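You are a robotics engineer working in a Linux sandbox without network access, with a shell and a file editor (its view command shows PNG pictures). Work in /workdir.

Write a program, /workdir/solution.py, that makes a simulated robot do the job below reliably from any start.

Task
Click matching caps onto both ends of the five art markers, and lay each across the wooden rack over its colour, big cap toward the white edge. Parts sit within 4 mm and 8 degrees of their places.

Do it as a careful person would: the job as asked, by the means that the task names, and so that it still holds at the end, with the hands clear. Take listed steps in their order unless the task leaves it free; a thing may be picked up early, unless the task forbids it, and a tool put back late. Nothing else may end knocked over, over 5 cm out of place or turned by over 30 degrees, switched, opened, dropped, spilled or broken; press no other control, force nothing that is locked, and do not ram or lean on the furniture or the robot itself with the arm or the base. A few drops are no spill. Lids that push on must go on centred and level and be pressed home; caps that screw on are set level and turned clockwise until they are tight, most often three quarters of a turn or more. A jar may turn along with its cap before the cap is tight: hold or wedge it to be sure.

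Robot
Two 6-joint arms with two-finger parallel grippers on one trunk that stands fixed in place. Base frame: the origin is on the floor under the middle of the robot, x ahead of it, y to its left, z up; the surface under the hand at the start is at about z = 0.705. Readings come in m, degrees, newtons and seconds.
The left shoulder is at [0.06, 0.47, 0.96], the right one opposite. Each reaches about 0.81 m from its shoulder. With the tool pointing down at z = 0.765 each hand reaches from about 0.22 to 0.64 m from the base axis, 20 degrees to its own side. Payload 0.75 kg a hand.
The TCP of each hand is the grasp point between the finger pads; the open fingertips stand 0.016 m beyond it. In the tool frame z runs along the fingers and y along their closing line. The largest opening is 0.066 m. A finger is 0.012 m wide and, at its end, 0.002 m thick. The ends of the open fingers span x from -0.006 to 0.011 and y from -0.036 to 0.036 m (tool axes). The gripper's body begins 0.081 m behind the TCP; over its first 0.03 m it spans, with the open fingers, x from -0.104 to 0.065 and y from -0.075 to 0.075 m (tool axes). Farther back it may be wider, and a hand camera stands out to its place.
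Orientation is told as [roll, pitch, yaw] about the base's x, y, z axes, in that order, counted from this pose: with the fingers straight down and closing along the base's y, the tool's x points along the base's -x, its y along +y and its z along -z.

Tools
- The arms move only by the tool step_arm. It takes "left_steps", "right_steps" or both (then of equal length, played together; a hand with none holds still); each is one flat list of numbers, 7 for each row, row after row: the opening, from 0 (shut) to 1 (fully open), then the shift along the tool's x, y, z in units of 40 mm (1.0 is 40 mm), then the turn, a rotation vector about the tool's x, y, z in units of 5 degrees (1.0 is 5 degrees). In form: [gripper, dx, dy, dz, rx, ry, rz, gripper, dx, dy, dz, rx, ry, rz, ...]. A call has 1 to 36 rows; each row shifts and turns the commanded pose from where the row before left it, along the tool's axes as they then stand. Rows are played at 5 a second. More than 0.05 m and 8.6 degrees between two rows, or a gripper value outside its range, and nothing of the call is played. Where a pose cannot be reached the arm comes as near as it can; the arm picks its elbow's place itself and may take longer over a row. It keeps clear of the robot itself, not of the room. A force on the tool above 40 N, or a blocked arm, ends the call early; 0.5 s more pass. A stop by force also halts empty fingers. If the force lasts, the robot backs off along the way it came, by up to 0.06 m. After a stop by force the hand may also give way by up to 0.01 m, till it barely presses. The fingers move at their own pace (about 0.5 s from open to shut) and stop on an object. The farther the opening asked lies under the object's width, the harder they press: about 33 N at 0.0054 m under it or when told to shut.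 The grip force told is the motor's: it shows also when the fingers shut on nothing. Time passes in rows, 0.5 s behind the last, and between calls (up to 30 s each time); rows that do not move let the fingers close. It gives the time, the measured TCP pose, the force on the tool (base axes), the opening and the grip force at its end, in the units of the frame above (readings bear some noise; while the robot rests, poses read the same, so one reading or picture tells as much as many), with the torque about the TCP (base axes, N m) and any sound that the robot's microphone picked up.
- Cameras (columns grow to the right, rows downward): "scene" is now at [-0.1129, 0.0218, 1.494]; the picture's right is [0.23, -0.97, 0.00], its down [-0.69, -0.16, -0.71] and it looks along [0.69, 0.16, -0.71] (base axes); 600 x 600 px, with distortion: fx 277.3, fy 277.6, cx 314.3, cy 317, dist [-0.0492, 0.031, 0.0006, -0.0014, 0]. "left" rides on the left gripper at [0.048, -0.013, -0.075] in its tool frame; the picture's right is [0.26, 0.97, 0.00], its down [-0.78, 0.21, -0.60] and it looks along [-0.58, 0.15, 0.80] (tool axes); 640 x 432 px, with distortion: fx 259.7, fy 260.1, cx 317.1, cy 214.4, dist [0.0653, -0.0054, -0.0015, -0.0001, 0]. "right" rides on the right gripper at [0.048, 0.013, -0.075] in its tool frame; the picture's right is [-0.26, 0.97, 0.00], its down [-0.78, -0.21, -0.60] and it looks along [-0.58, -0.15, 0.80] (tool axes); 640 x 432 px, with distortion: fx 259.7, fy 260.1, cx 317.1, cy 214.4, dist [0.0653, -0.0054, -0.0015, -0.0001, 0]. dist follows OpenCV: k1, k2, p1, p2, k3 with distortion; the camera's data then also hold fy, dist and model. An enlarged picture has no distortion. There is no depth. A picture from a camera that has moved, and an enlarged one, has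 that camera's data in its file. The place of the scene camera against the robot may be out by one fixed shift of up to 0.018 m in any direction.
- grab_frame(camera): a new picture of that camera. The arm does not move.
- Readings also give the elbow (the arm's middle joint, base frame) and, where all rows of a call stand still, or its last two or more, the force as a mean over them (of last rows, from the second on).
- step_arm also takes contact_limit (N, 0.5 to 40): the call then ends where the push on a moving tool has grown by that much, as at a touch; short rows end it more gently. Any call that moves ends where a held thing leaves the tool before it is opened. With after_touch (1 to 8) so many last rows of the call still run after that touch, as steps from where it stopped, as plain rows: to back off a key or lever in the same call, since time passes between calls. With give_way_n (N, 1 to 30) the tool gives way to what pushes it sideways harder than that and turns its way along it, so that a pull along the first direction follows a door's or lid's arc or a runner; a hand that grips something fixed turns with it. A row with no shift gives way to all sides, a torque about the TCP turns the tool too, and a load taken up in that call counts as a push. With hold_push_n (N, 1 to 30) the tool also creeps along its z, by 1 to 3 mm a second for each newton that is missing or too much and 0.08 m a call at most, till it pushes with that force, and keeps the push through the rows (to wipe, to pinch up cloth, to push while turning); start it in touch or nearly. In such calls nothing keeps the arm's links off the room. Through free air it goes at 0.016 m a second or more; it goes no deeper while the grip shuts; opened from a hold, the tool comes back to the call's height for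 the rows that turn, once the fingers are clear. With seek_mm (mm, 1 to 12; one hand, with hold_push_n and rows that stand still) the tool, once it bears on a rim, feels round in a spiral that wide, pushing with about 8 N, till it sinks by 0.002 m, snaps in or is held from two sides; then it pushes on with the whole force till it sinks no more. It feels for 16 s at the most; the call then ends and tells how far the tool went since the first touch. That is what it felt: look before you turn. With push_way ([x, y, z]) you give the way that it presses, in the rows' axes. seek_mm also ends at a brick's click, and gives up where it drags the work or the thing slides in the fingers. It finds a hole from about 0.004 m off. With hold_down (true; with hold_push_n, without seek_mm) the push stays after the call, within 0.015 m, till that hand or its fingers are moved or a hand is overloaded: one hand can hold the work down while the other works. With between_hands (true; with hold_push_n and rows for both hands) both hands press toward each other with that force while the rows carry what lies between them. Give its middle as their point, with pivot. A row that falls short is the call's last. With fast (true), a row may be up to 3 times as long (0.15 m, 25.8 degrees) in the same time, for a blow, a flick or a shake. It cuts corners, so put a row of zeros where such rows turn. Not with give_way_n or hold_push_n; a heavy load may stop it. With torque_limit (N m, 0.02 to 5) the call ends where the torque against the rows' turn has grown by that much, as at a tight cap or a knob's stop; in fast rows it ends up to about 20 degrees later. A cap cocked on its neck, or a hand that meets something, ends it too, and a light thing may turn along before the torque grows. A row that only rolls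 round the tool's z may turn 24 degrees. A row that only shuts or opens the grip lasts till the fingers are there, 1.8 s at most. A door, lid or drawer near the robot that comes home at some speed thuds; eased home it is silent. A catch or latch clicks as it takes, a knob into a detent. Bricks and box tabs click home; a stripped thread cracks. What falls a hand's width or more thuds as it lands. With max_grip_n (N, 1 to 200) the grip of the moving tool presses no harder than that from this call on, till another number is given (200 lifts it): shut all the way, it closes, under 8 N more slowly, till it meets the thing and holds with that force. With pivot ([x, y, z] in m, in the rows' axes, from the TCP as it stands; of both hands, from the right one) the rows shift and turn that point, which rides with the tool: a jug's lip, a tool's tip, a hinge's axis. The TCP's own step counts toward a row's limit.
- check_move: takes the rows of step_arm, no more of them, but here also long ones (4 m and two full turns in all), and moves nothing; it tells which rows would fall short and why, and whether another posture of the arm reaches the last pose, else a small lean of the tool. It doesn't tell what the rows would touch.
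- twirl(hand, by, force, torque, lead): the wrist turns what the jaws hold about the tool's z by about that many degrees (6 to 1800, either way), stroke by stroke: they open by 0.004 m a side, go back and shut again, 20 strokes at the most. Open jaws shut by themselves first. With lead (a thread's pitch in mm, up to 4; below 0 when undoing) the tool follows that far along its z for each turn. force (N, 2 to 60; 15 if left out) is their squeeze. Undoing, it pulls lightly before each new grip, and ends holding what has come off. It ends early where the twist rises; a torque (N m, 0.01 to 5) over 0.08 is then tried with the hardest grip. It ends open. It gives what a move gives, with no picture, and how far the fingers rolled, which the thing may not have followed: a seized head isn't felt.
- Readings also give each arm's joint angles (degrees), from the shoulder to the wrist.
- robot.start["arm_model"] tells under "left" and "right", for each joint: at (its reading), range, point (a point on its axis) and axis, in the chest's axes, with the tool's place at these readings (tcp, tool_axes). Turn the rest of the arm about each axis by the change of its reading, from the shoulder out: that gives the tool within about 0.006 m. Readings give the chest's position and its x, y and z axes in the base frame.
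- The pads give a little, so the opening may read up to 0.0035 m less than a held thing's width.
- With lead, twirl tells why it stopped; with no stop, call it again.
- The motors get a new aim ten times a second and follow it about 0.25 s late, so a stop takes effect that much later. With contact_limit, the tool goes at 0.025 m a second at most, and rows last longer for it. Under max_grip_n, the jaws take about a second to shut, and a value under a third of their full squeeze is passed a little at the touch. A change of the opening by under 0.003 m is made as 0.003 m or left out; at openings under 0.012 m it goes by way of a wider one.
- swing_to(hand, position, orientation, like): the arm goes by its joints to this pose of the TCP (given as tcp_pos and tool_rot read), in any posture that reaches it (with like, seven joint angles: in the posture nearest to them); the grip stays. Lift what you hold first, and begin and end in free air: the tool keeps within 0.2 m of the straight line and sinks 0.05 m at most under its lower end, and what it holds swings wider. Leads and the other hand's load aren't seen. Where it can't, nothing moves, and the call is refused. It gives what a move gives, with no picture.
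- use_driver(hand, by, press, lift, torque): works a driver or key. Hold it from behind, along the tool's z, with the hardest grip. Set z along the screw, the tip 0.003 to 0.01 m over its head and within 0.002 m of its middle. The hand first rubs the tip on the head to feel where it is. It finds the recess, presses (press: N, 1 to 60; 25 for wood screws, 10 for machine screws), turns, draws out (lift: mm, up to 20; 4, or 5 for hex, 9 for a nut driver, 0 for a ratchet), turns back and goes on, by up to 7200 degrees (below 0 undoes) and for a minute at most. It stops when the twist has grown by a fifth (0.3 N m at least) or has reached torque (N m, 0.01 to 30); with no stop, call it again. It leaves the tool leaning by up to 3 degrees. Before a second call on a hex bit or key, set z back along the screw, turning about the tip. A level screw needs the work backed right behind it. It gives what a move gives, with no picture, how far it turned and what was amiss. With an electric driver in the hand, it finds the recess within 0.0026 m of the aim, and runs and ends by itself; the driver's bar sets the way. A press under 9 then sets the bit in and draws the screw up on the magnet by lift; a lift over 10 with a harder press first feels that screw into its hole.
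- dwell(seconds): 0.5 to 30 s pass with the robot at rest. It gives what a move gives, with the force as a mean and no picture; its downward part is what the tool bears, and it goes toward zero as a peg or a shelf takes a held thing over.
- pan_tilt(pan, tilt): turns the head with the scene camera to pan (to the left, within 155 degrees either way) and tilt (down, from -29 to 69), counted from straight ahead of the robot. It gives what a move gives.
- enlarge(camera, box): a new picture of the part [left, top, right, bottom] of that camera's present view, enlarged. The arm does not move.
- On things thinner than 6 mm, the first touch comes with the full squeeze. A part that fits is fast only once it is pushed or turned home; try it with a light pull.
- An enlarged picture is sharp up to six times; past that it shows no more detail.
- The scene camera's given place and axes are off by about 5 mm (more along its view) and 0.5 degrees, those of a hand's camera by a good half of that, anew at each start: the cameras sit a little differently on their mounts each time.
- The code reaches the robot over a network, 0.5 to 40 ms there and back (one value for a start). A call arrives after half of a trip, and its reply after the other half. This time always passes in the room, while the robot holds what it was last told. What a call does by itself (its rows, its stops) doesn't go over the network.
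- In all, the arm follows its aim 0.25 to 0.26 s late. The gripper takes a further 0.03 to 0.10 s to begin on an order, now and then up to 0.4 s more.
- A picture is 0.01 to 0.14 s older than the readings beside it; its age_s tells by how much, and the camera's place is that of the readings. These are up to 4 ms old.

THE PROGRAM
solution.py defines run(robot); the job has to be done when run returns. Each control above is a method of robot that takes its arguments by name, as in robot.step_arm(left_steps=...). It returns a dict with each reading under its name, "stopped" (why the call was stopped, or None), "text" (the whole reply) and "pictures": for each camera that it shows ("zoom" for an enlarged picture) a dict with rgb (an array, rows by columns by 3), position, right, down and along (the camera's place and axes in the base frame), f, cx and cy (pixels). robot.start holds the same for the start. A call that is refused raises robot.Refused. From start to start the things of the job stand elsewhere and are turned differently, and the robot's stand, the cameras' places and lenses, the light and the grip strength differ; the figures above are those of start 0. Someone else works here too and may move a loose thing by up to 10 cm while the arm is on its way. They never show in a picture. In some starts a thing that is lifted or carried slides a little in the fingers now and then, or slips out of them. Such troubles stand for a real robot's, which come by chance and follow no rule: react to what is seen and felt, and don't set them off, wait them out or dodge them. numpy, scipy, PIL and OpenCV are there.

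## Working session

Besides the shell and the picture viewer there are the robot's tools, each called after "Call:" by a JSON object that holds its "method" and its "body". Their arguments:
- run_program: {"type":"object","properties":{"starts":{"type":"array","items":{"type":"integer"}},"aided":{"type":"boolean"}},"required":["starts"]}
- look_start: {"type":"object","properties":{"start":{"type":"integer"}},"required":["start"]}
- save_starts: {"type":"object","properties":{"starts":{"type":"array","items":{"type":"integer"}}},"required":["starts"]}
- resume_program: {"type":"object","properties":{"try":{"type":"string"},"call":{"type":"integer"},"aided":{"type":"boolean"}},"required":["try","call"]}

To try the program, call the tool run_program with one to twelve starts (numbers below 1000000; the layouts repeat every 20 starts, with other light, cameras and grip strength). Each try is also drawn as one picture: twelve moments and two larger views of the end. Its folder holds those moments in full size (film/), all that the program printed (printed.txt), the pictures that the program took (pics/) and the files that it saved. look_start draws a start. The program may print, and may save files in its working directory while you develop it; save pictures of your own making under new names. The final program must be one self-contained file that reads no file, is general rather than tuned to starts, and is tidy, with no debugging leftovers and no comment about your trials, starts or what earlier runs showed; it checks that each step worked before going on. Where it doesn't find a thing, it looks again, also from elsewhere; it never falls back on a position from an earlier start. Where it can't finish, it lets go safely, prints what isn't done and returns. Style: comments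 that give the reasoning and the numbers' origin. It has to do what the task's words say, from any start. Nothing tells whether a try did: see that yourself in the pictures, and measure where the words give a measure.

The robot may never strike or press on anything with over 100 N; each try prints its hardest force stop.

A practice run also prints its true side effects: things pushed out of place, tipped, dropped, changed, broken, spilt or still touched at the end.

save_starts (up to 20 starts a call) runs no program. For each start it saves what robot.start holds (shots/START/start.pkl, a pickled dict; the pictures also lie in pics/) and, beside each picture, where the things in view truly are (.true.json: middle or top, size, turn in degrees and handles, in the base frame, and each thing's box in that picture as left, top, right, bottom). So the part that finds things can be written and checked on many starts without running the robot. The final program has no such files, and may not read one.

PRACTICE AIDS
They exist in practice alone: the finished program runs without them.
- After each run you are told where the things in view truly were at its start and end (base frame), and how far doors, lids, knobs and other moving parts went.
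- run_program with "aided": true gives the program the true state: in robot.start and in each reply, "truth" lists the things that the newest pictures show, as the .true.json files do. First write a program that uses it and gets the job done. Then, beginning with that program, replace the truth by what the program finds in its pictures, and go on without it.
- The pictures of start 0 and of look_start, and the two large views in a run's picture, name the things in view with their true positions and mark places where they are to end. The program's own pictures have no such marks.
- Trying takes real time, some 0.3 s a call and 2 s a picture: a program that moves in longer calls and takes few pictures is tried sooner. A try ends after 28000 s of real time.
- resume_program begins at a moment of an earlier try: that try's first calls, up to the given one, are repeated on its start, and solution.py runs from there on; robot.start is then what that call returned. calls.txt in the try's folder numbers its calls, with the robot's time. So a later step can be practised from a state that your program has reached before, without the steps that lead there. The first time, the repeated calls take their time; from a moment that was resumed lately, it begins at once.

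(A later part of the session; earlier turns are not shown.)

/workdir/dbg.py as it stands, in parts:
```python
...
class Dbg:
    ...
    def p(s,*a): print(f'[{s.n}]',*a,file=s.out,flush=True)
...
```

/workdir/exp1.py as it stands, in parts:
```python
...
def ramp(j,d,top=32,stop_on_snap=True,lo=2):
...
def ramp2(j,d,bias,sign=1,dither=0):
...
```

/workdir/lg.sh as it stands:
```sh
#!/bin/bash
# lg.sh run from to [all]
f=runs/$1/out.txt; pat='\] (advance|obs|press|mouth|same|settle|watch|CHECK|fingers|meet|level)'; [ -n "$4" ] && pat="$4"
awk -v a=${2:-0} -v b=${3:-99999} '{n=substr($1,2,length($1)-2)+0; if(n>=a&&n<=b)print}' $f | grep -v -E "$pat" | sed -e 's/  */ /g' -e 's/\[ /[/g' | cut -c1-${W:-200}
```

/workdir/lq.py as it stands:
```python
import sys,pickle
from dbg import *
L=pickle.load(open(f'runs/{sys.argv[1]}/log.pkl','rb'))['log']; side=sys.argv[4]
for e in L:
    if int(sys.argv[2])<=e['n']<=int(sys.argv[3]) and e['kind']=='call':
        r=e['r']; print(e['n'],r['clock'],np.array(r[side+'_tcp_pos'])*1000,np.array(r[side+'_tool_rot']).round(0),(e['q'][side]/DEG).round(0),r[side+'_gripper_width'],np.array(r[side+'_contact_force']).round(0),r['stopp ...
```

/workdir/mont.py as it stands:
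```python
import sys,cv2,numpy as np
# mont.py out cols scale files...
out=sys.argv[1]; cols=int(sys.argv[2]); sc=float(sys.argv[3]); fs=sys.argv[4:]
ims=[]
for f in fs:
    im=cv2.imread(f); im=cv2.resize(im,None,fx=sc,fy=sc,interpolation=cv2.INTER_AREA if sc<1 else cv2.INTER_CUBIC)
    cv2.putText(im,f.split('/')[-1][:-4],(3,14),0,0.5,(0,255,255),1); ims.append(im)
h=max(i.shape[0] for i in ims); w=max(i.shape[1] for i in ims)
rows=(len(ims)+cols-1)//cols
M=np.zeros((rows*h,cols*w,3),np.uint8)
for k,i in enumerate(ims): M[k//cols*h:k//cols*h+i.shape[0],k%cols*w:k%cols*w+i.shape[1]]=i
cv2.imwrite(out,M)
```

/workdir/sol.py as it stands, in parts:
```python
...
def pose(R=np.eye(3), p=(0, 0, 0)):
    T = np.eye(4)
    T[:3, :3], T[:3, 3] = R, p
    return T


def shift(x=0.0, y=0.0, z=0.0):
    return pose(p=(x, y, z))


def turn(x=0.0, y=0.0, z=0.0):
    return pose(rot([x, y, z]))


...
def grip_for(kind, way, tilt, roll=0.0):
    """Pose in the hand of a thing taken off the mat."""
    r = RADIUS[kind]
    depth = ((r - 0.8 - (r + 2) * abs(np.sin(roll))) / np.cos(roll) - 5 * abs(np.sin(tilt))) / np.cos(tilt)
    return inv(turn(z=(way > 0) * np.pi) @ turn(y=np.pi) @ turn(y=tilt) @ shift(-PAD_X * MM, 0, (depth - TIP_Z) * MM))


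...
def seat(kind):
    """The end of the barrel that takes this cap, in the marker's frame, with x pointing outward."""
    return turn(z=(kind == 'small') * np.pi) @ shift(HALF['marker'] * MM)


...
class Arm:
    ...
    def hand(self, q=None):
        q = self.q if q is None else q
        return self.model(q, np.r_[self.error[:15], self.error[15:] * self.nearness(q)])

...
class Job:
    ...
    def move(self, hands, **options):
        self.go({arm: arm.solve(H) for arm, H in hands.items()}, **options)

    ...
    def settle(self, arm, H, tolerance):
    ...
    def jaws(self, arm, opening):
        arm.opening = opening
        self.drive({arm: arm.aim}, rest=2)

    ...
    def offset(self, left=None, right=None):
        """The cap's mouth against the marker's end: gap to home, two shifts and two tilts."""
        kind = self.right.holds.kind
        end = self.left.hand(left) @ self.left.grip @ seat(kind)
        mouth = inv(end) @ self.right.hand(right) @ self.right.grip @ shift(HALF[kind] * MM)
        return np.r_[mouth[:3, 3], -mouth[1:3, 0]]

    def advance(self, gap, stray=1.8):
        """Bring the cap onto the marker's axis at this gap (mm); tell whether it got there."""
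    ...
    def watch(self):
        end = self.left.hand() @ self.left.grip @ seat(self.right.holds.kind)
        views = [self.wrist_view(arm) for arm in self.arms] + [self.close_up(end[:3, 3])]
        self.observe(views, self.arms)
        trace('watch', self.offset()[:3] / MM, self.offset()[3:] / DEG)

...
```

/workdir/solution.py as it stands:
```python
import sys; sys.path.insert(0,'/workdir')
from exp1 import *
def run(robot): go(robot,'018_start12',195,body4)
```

Call:
{"method": "resume_program", "body": {"try": "018_start12", "call": 195}}

```text
start 12: the program ran to its end; ended at 683 s after 405 calls; force stops 0; side effects: art yellow is still touched; art yellow/tail cap is still touched; picture: runs/021_start12/film.png
truly, at the start (base frame, m): wooden marker rack middle [0.498, 0.065, 0.726], turned -125.0 degrees; red art marker middle [0.422, 0.245, 0.721], turned 105.0 degrees; yellow art marker middle [0.331, 0.24, 0.721], turned 114.0 degrees; green art marker middle [0.27, 0.225, 0.721], turned 106.0 degrees; blue art marker middle [0.479, 0.23, 0.721], turned 112.0 degrees; purple art marker middle [0.377, 0.22, 0.721], turned 110.0 degrees; big red art marker cap middle [0.37, -0.133, 0.722], turned 116.0 degrees; small red art marker cap middle [0.31, -0.241, 0.721], turned 107.0 degrees; big yellow art marker cap middle [0.264, -0.138, 0.722], turned 106.0 degrees; small yellow art marker cap middle [0.468, -0.245, 0.721], turned 84.0 degrees; big green art marker cap middle [0.473, -0.138, 0.722], turned 119.0 degrees; small green art marker cap middle [0.367, -0.25, 0.721], turned 88.0 degrees; big blue art marker cap middle [0.322, -0.152, 0.722], turned 124.0 degrees; small blue art marker cap middle [0.413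, -0.235, 0.721], turned 102.0 degrees; big purple art marker cap middle [0.415, -0.148, 0.722], turned 102.0 degrees; small purple art marker cap middle [0.266, -0.247, 0.721], turned 92.0 degrees
truly, at the end (base frame, m): wooden marker rack middle [0.498, 0.065, 0.726], turned -124.0 degrees; red art marker middle [0.546, 0.021, 0.738], turned 146.0 degrees; yellow art marker middle [0.385, -0.006, 0.797], turned -96.0 degrees; green art marker middle [0.27, 0.225, 0.721], turned 112.0 degrees; blue art marker middle [0.479, 0.23, 0.721], turned 117.0 degrees; purple art marker middle [0.377, 0.22, 0.721], turned 115.0 degrees; big red art marker cap middle [0.518, -0.018, 0.738], turned -34.0 degrees; small red art marker cap middle [0.588, 0.083, 0.738], turned -35.0 degrees; big yellow art marker cap middle [0.264, -0.138, 0.722], turned 113.0 degrees; small yellow art marker cap middle [0.478, -0.004, 0.785], turned 116.0 degrees; big green art marker cap middle [0.473, -0.138, 0.722], turned 124.0 degrees; small green art marker cap middle [0.367, -0.25, 0.721], turned 88.0 degrees; big blue art marker cap middle [0.322, -0.152, 0.722], turned 129.0 degrees; small blue art marker cap middle [0.413, -0.235, 0.721], turned -44.0 degrees; big purple art marker cap middle [0.415, -0.148, 0.722], turned 110.0 degrees; small purple art marker cap middle [0.266, -0.247, 0.721], turned 92.0 degrees
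```

```bash
cd /workdir; grep -E "RAMP|PULL|GRIP" runs/021_start12/out.txt | sed -e 's/  */ /g' -e 's/\[ /[/g' | cut -c1-150
```

```text
[211] RAMP (0, 0) 0 F 22 snap False at7 [0.87 0.4 -0.01 -0.72 -0.53] drift [-1.43 0.64 -1.38 0.07 0.22]
[214] PULL 4 5.8 None
[222] GRIP [2.47 0.09 9.74] 2.881747625383652 [-0.11 0.1 10.41] -2.9927889316910905
[240] RAMP (0.2, 0) 0 F 23 snap True at7 [0.72 0.04 -1.09 -0.22 -1.02] drift [-1. -0.92 -1.82 0.28 0.14]
[253] PULL 24 81.6 pop
[264] GRIP [2.7 0.07 10.01] 4.522966704508224 [3.84 0.01 11. ] -2.029643416255789
[281] RAMP (-0.2, 0) 0 F 22 snap False at7 [1.35 0.41 -1.36 -0.67 -0.79] drift [-1.35 2.09 -0.7 -0.39 0.48]
[284] PULL 4 6.3 None
[292] GRIP [3.29 0.08 10.06] 2.1070338757395444 [2.19 0.17 10.45] -8.684922568808332
[309] RAMP (0, 0.2) 0 F 22 snap True at7 [1.14 -0.04 -0.87 -0.64 -0.67] drift [-1.4 0.6 -3.91 0.11 -0.37]
[320] PULL 20 67.3 pop
[328] GRIP [3.99 0.07 10.4 ] 2.7288069770449574 [0.77 -0.11 11.13] -8.824685522959102
[345] RAMP (0, -0.2) 0 F 22 snap True at7 [1.43 0.43 0.12 -0.24 0.18] drift [-0.9 0.31 1.95 -0.33 0.31]
[351] PULL 10 31.9 pop
[359] GRIP [4.48 0.1 10.61] 5.898107823128976 [0.36 0.01 10.91] -10.279111703995456
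[393] RAMP (0, 0) 3 F 15 snap False at7 [1.6 0.7 0.12 -0.64 -0.53] drift [-1.71 0.1 0.63 0.45 0.5 ]
[396] PULL 4 4.3 None
[405] GRIP [6.24 0.14 10.65] 7.188199986567589 [0.46 -0.02 10.62] -11.050062281162171
[422] RAMP (0, 0) 0 F 22 snap True at7 [1.36 0.49 -0.73 0.06 -0.76] drift [-0.81 0.69 -2.41 -0.08 0.04]
[433] PULL 20 70.5 pop
[444] GRIP [6.31 0.05 10.73] 6.615192217889454 [0.08 -0.18 11.35] -10.77749368730848
[457] RAMP (0.2, 0) 0 F 15 snap False at7 [0.03 -1.15 -1.96 0.58 0.03] drift [-1.79 -0.2 -1.09 0.27 -0.24]
[464] PULL 12 4.2 None
[475] GRIP [8.83 0.07 11.11] 7.254841515106713 [5.78 -0.27 10.18] -11.228662447314012
[488] RAMP (-0.2, 0) 0 F 15 snap False at7 [5.12 3.8 1.25 -0.03 0.44] drift [-1.98 2.8 -1.35 0.2 -0.14]
[493] PULL 8 9.9 None
[504] GRIP [10.1 -0.03 10.89] 4.127425956364557 [1.4 0.08 8.61] -11.691248065445174
[528] RAMP (0, 0.2) 0 F 26 snap False at7 [-4.27 1.2 -0.68 -0.26 -0.33] drift [-2.17 -0.2 -5.85 0.29 -1.45]
[532] PULL 6 10.1 None
[541] GRIP [11.31 0.07 10.61] -1.7512776796393081 [-3.07 0.34 9.69] -14.095112973127279
[563] RAMP (0, -0.2) 0 F 27 snap False at7 [-0.75 1.46 0.13 -0.34 -0.01] drift [-2.14 0.23 0.67 -0.45 0.73]
[566] PULL 4 5.3 None
[575] GRIP [13.09 0.02 10.38] -1.4257426692082409 [-2.97 0.26 9.17] -14.598423582289605
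[585] RAMP (0, 0) 3 F 10 snap False at7 [2.65 1.88 -1.63 -0.12 -0.24] drift [0. 0. 0. 0. 0.]
[589] PULL 6 14.4 None
[597] GRIP [13.27 0.07 10.26] -2.6291291985831617 [-2.52 0.35 8.98] -11.979795559452574
```

```bash
cd /workdir; cat >> exp1.py <<'EOF'

def lean(j,d,t,extra):
    kind=j.right.holds.kind
    for arm in (j.right,j.left):
        thing=arm.holds; at=arm.hand()@arm.grip
        if arm is j.right: at=j.left.hand()@j.left.grip@seat(kind)@shift(HALF[kind]*MM)@turn(z=np.pi); at=pose((arm.hand()@arm.grip)[:3,:3],at[:3,3])
        F=turn(z=np.pi*(arm is j.left and kind=='small'))
        g=grip_for(thing.kind,np.sign(arm.grip[0,0]),0); g[2,3]-=1.5*MM
        rel=F@turn(y=t*DEG)@inv(F)@inv(g); g=inv(rel)
        roll=min((extra,-extra),key=lambda r:-(at@turn(x=r*DEG)@rel)[2,2]) if extra else 0
        H=at@turn(x=roll*DEG)@rel
        arm.holds=None; j.jaws(arm,26); j.move({arm:arm.hand()@shift(z=-0.03)},speed=8*MM)
        j.move({arm:H@shift(z=-0.03)},speed=8*MM); j.move({arm:H@shift(z=-0.008)},speed=6*MM); j.settle(arm,H,(1.5,1.2,1))
        arm.holds=thing; arm.grip=g; j.jaws(arm,0); j.watch()
        d.p('LEAN',arm.side,arm.q/DEG,arm.grip[2,0]/DEG,j.offset()/UNITS[:5],arm.width)
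def body4(j,d):
    ramp(j,d,top=34,stop_on_snap=False)
    if not j.clicked:
        j.watch(); lean(j,d,0,0); ramp(j,d,top=34,stop_on_snap=False)
    lean(j,d,25,7); ramp(j,d,top=34,stop_on_snap=False); j.watch()
    ramp2(j,d,(0,0),-1); j.watch(); j.advance(30); j.watch(); j.advance(20); j.advance(10); j.watch(); ramp(j,d,top=34,stop_on_snap=False); j.watch()
EOF
sed -i 's/body3/body4/' solution.py
```

```text
(no output)
```

Call:
{"method": "resume_program", "body": {"try": "018_start12", "call": 195}}

```text
start 12: the program ran to its end; ended at 432 s after 122 calls; force stops 0; side effects: art yellow is still touched; art yellow/tail cap is still touched; picture: runs/022_start12/film.png
truly, at the start (base frame, m): wooden marker rack middle [0.498, 0.065, 0.726], turned -125.0 degrees; red art marker middle [0.422, 0.245, 0.721], turned 105.0 degrees; yellow art marker middle [0.331, 0.24, 0.721], turned 114.0 degrees; green art marker middle [0.27, 0.225, 0.721], turned 106.0 degrees; blue art marker middle [0.479, 0.23, 0.721], turned 112.0 degrees; purple art marker middle [0.377, 0.22, 0.721], turned 110.0 degrees; big red art marker cap middle [0.37, -0.133, 0.722], turned 116.0 degrees; small red art marker cap middle [0.31, -0.241, 0.721], turned 107.0 degrees; big yellow art marker cap middle [0.264, -0.138, 0.722], turned 106.0 degrees; small yellow art marker cap middle [0.468, -0.245, 0.721], turned 84.0 degrees; big green art marker cap middle [0.473, -0.138, 0.722], turned 119.0 degrees; small green art marker cap middle [0.367, -0.25, 0.721], turned 88.0 degrees; big blue art marker cap middle [0.322, -0.152, 0.722], turned 124.0 degrees; small blue art marker cap middle [0.413, -0.235, 0.721], turned 102.0 degrees; big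 purple art marker cap middle [0.415, -0.148, 0.722], turned 102.0 degrees; small purple art marker cap middle [0.266, -0.247, 0.721], turned 92.0 degrees
truly, at the end (base frame, m): wooden marker rack middle [0.498, 0.065, 0.726], turned -124.0 degrees; red art marker middle [0.546, 0.021, 0.738], turned 146.0 degrees; yellow art marker middle [0.372, 0.003, 0.797], turned -88.0 degrees; green art marker middle [0.27, 0.225, 0.721], turned 112.0 degrees; blue art marker middle [0.479, 0.23, 0.721], turned 117.0 degrees; purple art marker middle [0.377, 0.22, 0.721], turned 115.0 degrees; big red art marker cap middle [0.518, -0.018, 0.738], turned -34.0 degrees; small red art marker cap middle [0.588, 0.083, 0.738], turned -35.0 degrees; big yellow art marker cap middle [0.264, -0.138, 0.722], turned 113.0 degrees; small yellow art marker cap middle [0.446, 0.007, 0.796], turned 94.0 degrees; big green art marker cap middle [0.473, -0.138, 0.722], turned 124.0 degrees; small green art marker cap middle [0.367, -0.25, 0.721], turned 88.0 degrees; big blue art marker cap middle [0.322, -0.152, 0.722], turned 129.0 degrees; small blue art marker cap middle [0.413, -0.235, 0.721], turned -44.0 degrees; big purple art marker cap middle [0.415, -0.148, 0.722], turned 110.0 degrees; small purple art marker cap middle [0.266, -0.247, 0.721], turned 92.0 degrees
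```

```bash
cd /workdir; grep -E "RAMP|PULL|LEAN|STOP|PRINT" runs/022_start12/out.txt | sed -e 's/  */ /g' -e 's/\[ /[/g' | cut -c1-350;  python3 mont.py m.png 3 0.6 $(ls runs/022_start12/pics/*.png | tail -3)
```

```text
[209] RAMP 2:2.7/-1 5:0.9/4 8:1.0/11 11:1.0/15 14:0.3/14 16:0.3/17 17:0.3/23 18:0.3/21 19:0.2/27 20:0.0/22 21:-0.6/23 22:-1.1/22 23:-2.2/27 24:-6.0/23
[223] LEAN right [40.16 51.25 71.65 56.15 43.72 1.37] 0.5191522628433646 [-2.29 -0.05 0.17 -1.11 0.02] 13.1
[233] LEAN left [45.66 40.5 96.65 80.29 27.53 -22.29] 1.1132685619372842 [-0.97 0.05 0.28 -1.59 -1.58] 13.6
[245] RAMP 2:-1.1/3 5:-1.2/4 8:-1.4/11 11:-1.6/9 14:-2.0/13 16:-2.0/17 17:-2.1/21 18:-2.3/14 19:-2.4/18 20:-2.5/22 21:-4.8/15S 22:-5.6/22
[257] LEAN right [46.19 44.8 93.26 134.06 21.71 -71.21] -26.833639126026814 [1. -0.13 0.45 1.31 -0.8 ] 13.1
[266] LEAN left [38.45 52.41 78.17 68.92 58.33 -14.87] 23.872329667599367 [0.16 0.32 0.44 -0.81 -1.25] 13.4
[279] RAMP 2:0.1/10 5:0.1/9 8:-0.1/6 11:0.2/15 14:0.1/22 16:-0.0/26 17:-0.2/22 18:-0.6/26 19:-1.2/19 20:-1.4/27 21:-2.0/24 22:-3.2/26 23:-3.7/28
[286] PULL 6 19.1 pop
[313] RAMP 2:6.8/6 5:3.5/11 8:1.6/10 11:1.4/16 14:1.5/21 16:1.2/24 17:1.3/21 18:1.2/24 19:1.0/25 20:0.7/24 21:-0.8/16S 22:-1.2/24 23:-2.1/30
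```

View /workdir/m.png

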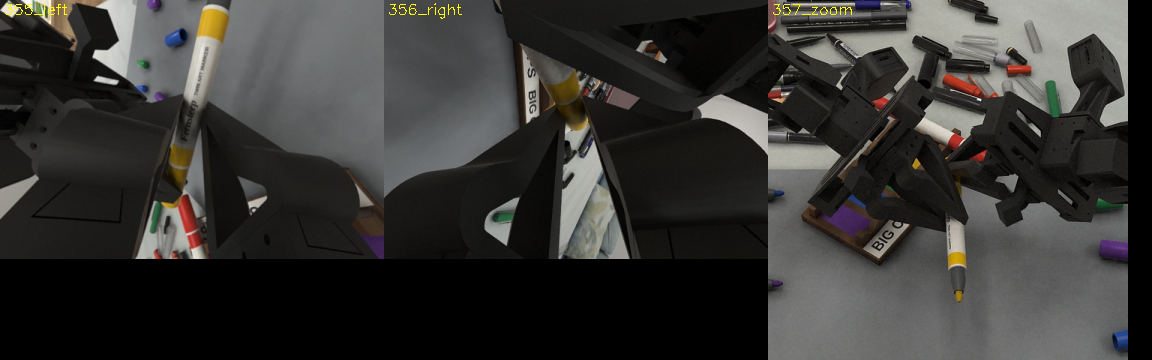

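```bash
cd /workdir; ./lg.sh 018_start5 68 150 '\] (obs|mouth|same|settle|CHECK|fingers|level|advance)' | cut -c1-150 | head -40; python3 lq.py 018_start5 108 124 right | cut -c1-140
```

```text
[68] press 18 [1.24 0.67 0.01] [-0.1 -0.01] [-15.2, 1.8, -1.2] [19.3, 3.6, 0.0]
[69] SOUND snap
[69] press 20 [0.16 0.76 -0.46] [-0.6 0.44] [-16.2, -3.0, -1.5] [25.1, 5.1, 1.6]
[74] plan small red cap right 0.0 tilt 0 way 1 roll 0
[77] sight small red cap 1.0 [0.07 0.03 0.02 -0. -0. -0.15]
[86] meet 30
[97] watch [37.06 -0.39 1.26] [0.74 -0.18]
[105] watch [18.89 0.23 -0.25] [1.06 0.01]
[119] watch [9.02 -3.33 0.12] [-0.41 -0.33]
[120] press 2 [9.06 -3.18 0.1 ] [-0.98 -0.43] [-11.9, 6.6, 1.1] [22.2, 14.3, 1.3]
[121] press 4 [9. -3.08 0.13] [-1.16 -0.08] [-10.4, 3.0, -2.3] [26.7, 17.5, 0.2]
[122] press 6 [0.5 -1.28 -1.22] [-1.29 -1.08] [-10.2, 4.6, -1.8] [13.8, 7.4, 1.9]
[123] press 8 [-0.44 -0.98 -1.3 ] [-1.54 -1.4 ] [-7.0, -1.0, -1.9] [10.0, 3.9, 3.4]
[124] press 10 [-0.61 -0.8 -1.29] [-1.7 -1.06] [-9.2, -3.4, -3.1] [30.1, 19.1, 1.2]
[125] press 12 [-1.05 -0.51 -1.36] [-1.02 -0.69] [-16.7, 0.1, -2.0] [3.3, -1.4, 3.2]
[126] press 14 [-1.1 -0.55 -1.46] [-1.42 -0.43] [-16.0, -1.9, 0.6] [-5.0, -8.5, 4.3]
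[127] press 16 [-1.15 -0.65 -1.51] [-1.35 -0.5 ] [-23.0, -0.2, -0.1] [24.4, 12.2, 2.5]
[128] press 18 [-1.38 -0.31 -1.48] [-1.67 -0.52] [-16.6, -6.7, -1.2] [11.6, 4.6, 2.7]
[129] STOPPED stopped in row 3 (right hand): the force on the tool passed its limit at 40 N (the readings are from after the stop); the commanded pose
[129] PRINT stopped in row 3 (right hand): the force on the tool passed its limit at 40 N (the readings are from after the stop); the commanded pose i
[129] PRINT out of reach: looking again
[130] STOPPED stopped in row 3 (right hand): the force on the tool passed its limit at 40 N (the readings are from after the stop); the commanded pose
[130] PRINT stopped in row 3 (right hand): the force on the tool passed its limit at 40 N (the readings are from after the stop); the commanded pose i
[131] STOPPED stopped in row 5 (left hand): the held thing left the tool; the commanded pose is now the measured one ['heard: thud, thud', 'stops so f
[131] SOUND thud, thud
[131] PRINT the red marker is not in the hand: looking again
[132] SOUND thud
[132] PRINT the small red cap is not in the hand: looking again
[145] locate red marker [0.03 0.54 0.88 0.06 0.08] True [330.46 -111.6 722.16] moved [491.39 -128.74 0.67 0.39 -1.35 30.03]
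[145] locate small red cap [0.03 0.51 0.44 0.51 0.37] False [717.65 50.53 722.49] moved [-84.04 381.93 1.79 -1.7 0.32 165.62]
[145] locate big yellow cap [0.03 0.39 0.47] False [610.93 98.95 721.93] moved [153.27 -273.28 -0.01 0. 0. 23.37]
[145] locate small purple cap [0.03 1. 0.4 ] True [309.61 -175.69 720.7 ] moved [36.1 -18.02 0. 0.01 -0. -151.94]
[145] misfit [inf inf inf inf inf]
[147] locate small red cap [0.03 0.38 0.45 0.3 0.51] False [736.81 378.97 725.24] moved [-395.32 488.43 4.55 0.12 -0.02 163.42]
[149] locate small red cap [0.03 0.37 0.51] False [670.13 319.66 716.86] moved [-356.06 408.3 -3.83 -2.9 0.24 169.35]
108 157.5 [447.7  18.5 808.8] [49. -4. 31.] [ 38.  64.  45.  53.  70. -14.] 0.0129 [16. 11. -1.] None 
109 158.4 [447.6  18.5 808.8] [49. -4. 31.] [ 38.  64.  45.  53.  70. -14.] 0.0129 [13.  8. -2.] None 
110 159.3 [447.4  18.5 808.6] [49. -4. 31.] [ 38.  64.  45.  52.  70. -14.] 0.0129 [ 3.  1. -1.] None 
111 160.3 [447.1  18.4 808.4] [49. -4. 32.] [ 38.  64.  45.  52.  70. -15.] 0.0129 [21. 16. -2.] None 
112 161.2 [446.3  18.7 807.8] [49. -4. 32.] [ 38.  64.  45.  53.  70. -15.] 0.0129 [22. 15. -1.] None 
113 162.1 [445.8  19.1 808.3] [49. -4. 32.] [ 38.  64.  45.  53.  70. -15.] 0.0129 [13. 10. -1.] None 
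114 163.1 [445.6  19.1 808.3] [49. -4. 32.] [ 38.  64.  46.  53.  70. -15.] 0.0129 [5. 2. 1.] None 
115 164.0 [444.6  18.7 808.3] [49. -4. 32.] [ 38.  64.  45.  52.  70. -14.] 0.0129 [-13. -11.   2.] None 
116 164.9 [444.7  18.7 808.4] [49. -4. 32.] [ 38.  64.  45.  52.  71. -14.] 0.0129 [-5. -6.  2.] None 
120 166.7 [446.   19.2 808.7] [49. -4. 32.] [ 38.  64.  45.  52.  70. -14.] 0.0129 [22. 14.  1.] None 
121 167.8 [445.7  19.3 808.4] [49. -4. 32.] [ 38.  64.  45.  52.  70. -14.] 0.0129 [27. 18.  0.] None 
122 169.0 [444.2  18.5 806.1] [49. -4. 32.] [ 38.  64.  46.  52.  70. -14.] 0.0129 [14.  7.  2.] None 
123 170.2 [444.3  18.3 805.9] [49. -4. 31.] [ 38.  64.  46.  52.  70. -14.] 0.0129 [10.  4.  3.] None 
124 171.3 [444.1  18.3 806. ] [49. -4. 32.] [ 38.  64.  46.  52.  70. -15.] 0.0129 [30. 19.  1.] None 
```

```bash
cd /workdir; grep -h "\] meet" runs/018_*/out.txt | awk '{print $3}' | sort -n | uniq -c | tr '\n' ' '; echo; python3 lq.py 018_start5 108 108 left; ./lg.sh 018_start11 0 520 | grep -v -E "SOUND snap|sight (big|small)|^\[6\]|plan .* cap" | cut -c1-130 | head -40
```

```text
      1 -20       8 -10      83 0       1 30 
108 157.5 [380.6   1.9 800.3] [  54.  -21. -166.] [ 43.  43.  97.  96.  39. 166.] 0.0137 [-2. -1. -0.] None 
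[17] sight red marker 0.81 [-0.29 -0.08 0.01 -0. -0.01 -0.49]
[17] plan red marker left 2.5 tilt 0 way 1 roll 0
[20] sight red marker 0.81 [0.06 0.16 0.02 0. 0.01 -0.38]
[122] shelve right 0.0 0.0
[127] sight rack 0.58 [-0.47 0.36 -0.01 0.18 0.31 -1.08]
[141] locate big yellow cap [0.72 0.71 0.35] True [263.44 -214.43 721.94] moved [0. 0.03 0. -0. -0.01 -0.06]
[141] misfit [0.59 inf inf inf inf]
[141] plan yellow marker left 2.5 tilt 0 way 1 roll 0
[145] sight yellow marker 0.9 [0.1 0.06 0. -0. -0.01 -0.37]
[249] shelve right 0.07329879818201002 -5.0
[254] sight rack 0.76 [-0.86 0.2 -0.5 2.28 0.44 -1.27]
[269] locate red marker [0.72 0.67 0.42] True [453.17 -115.29 738.65] moved [0.13 -1.95 0. 0. 0.01 -0.24]
[269] locate yellow marker [0.68 0.62 0.49] True [474.37 -91.54 739.59] moved [0.97 -1.79 0. 0. 0.01 -0.07]
[269] misfit [0.49 0.51 inf inf inf]
[269] plan green marker left 2.9 tilt 0 way 1 roll 0
[273] sight green marker 0.84 [0.24 0.36 0.01 -0. -0.02 -0.23]
[379] shelve right 0.34269050951662267 -10.0
[383] sight rack 0.55 [-1.09 -0.74 -4.04 2.01 -0.25 -0.45]
[396] locate yellow marker [0.7 0.6 0.47] True [473.41 -90.97 740.14] moved [1.07 -1.73 0. -0. 0.01 0.21]
[396] locate green marker [0.69 0.65 0.44] True [494.32 -67.08 741.06] moved [2.35 -1.46 -0. -0. 0.01 0.38]
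[396] misfit [0.69 0.51 0.69 inf inf]
[396] plan blue marker left 4.1 tilt 0 way 1 roll 0
[400] sight blue marker 0.84 [-0.37 -0.48 -0. -0. -0.02 -0.42]
[506] shelve right 1.4305449209098215 -14.999999999999998
[511] sight rack 0 False
[511] PRINT the rack is not where it was: looking again
[517] locate yellow marker [0.71 0.6 0.43] True [472.87 -90.87 740.69] moved [1.19 -1.63 0. -0. 0.01 0.34]
[517] locate green marker [0.66 0.66 0.43] True [497.66 -70.47 741.36] moved [-2.65 -1.5 -0. -0. 0. 0.43]
[517] misfit [0.63 0.5 0.76 inf inf]
[517] shelve right 1.6038579129328108 -14.999999999999998
[520] sight rack 0 False
[520] PRINT the rack is not where it was: looking again
```

```bash
cd /workdir; ./lg.sh 018_start13 28 63 '\] (mouth|same|CHECK|fingers|level|settle)' | cut -c1-100 | awk 'NR<4||NR%2==0||/watch/' | head -24; python3 lq.py 018_start13 50 50 right;  python3 lq.py 018_start13 50 50 left; ls runs/018_start13/fits | head -20 | tr '\n' ' '
```

```text
[28] obs right [3.44 -0.51 1.4 0.64 -0.4 -0.22] hits 322 833
[28] sight small red cap 1.0 [0.37 -0.04 0.02 -0. -0. -0.01]
[33] obs right [0.37 0.08 -0.26 -0.11 -0.04 0.07] <small red cap> [0.03 0.07 -1.02 1.73 0.34] r44/64
[33] meet 0
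[39] advance 32 [34.93 -0.82 -1.37] [-0.23 0.01]
[41] advance 32 [31.07 0.53 0.24] [0.06 0.03]
[44] watch [19.71 0.52 7.2 ] [2.76 -0. ]
[46] advance 29 [27.47 0.58 1.95] [-0.14 0.04]
[48] advance 26.0 [25.79 -0.17 -0.53] [0.02 -0.24]
[50] advance 20.0 [20.07 -0.85 0.09] [-0.12 -0.23]
[53] watch [19.77 -0.97 0.93] [-0.05 0.02]
[55] advance 16.25 [17.63 -0.68 0.58] [-0.34 0.09]
[57] advance 13.5 [17.4 -0.48 0.39] [-0.47 -0.08]
[59] advance 13.5 [17.37 -0.21 0.47] [-0.2 0.07]
[61] advance 10.75 [17.1 -0.18 -0.15] [-0.25 -0.16]
[63] advance 10.75 [17.13 -0.33 -0.18] [0.23 -0.09]
50 90.9 [437.1  12.1 793. ] [44. -3.  1.] [42. 49. 77. 60. 36. -5.] 0.013 [ 2.  1. -2.] None 
50 90.9 [336.3  20.4 787.4] [  46.   -0. -178.] [ 48.  37. 106.  93.  28. 146.] 0.0137 [-2.  0. -2.] None 
006.jpg 008.jpg 011.jpg 015.jpg 018.jpg 024.jpg 028.jpg 033.jpg 044.jpg 044_1.jpg 044_2.jpg 053.jpg 053_1.jpg 053_2.jpg 076.jpg 076_1.jpg 076_2.jpg 085.jpg 085_1.jpg 085_2.jpg 
```

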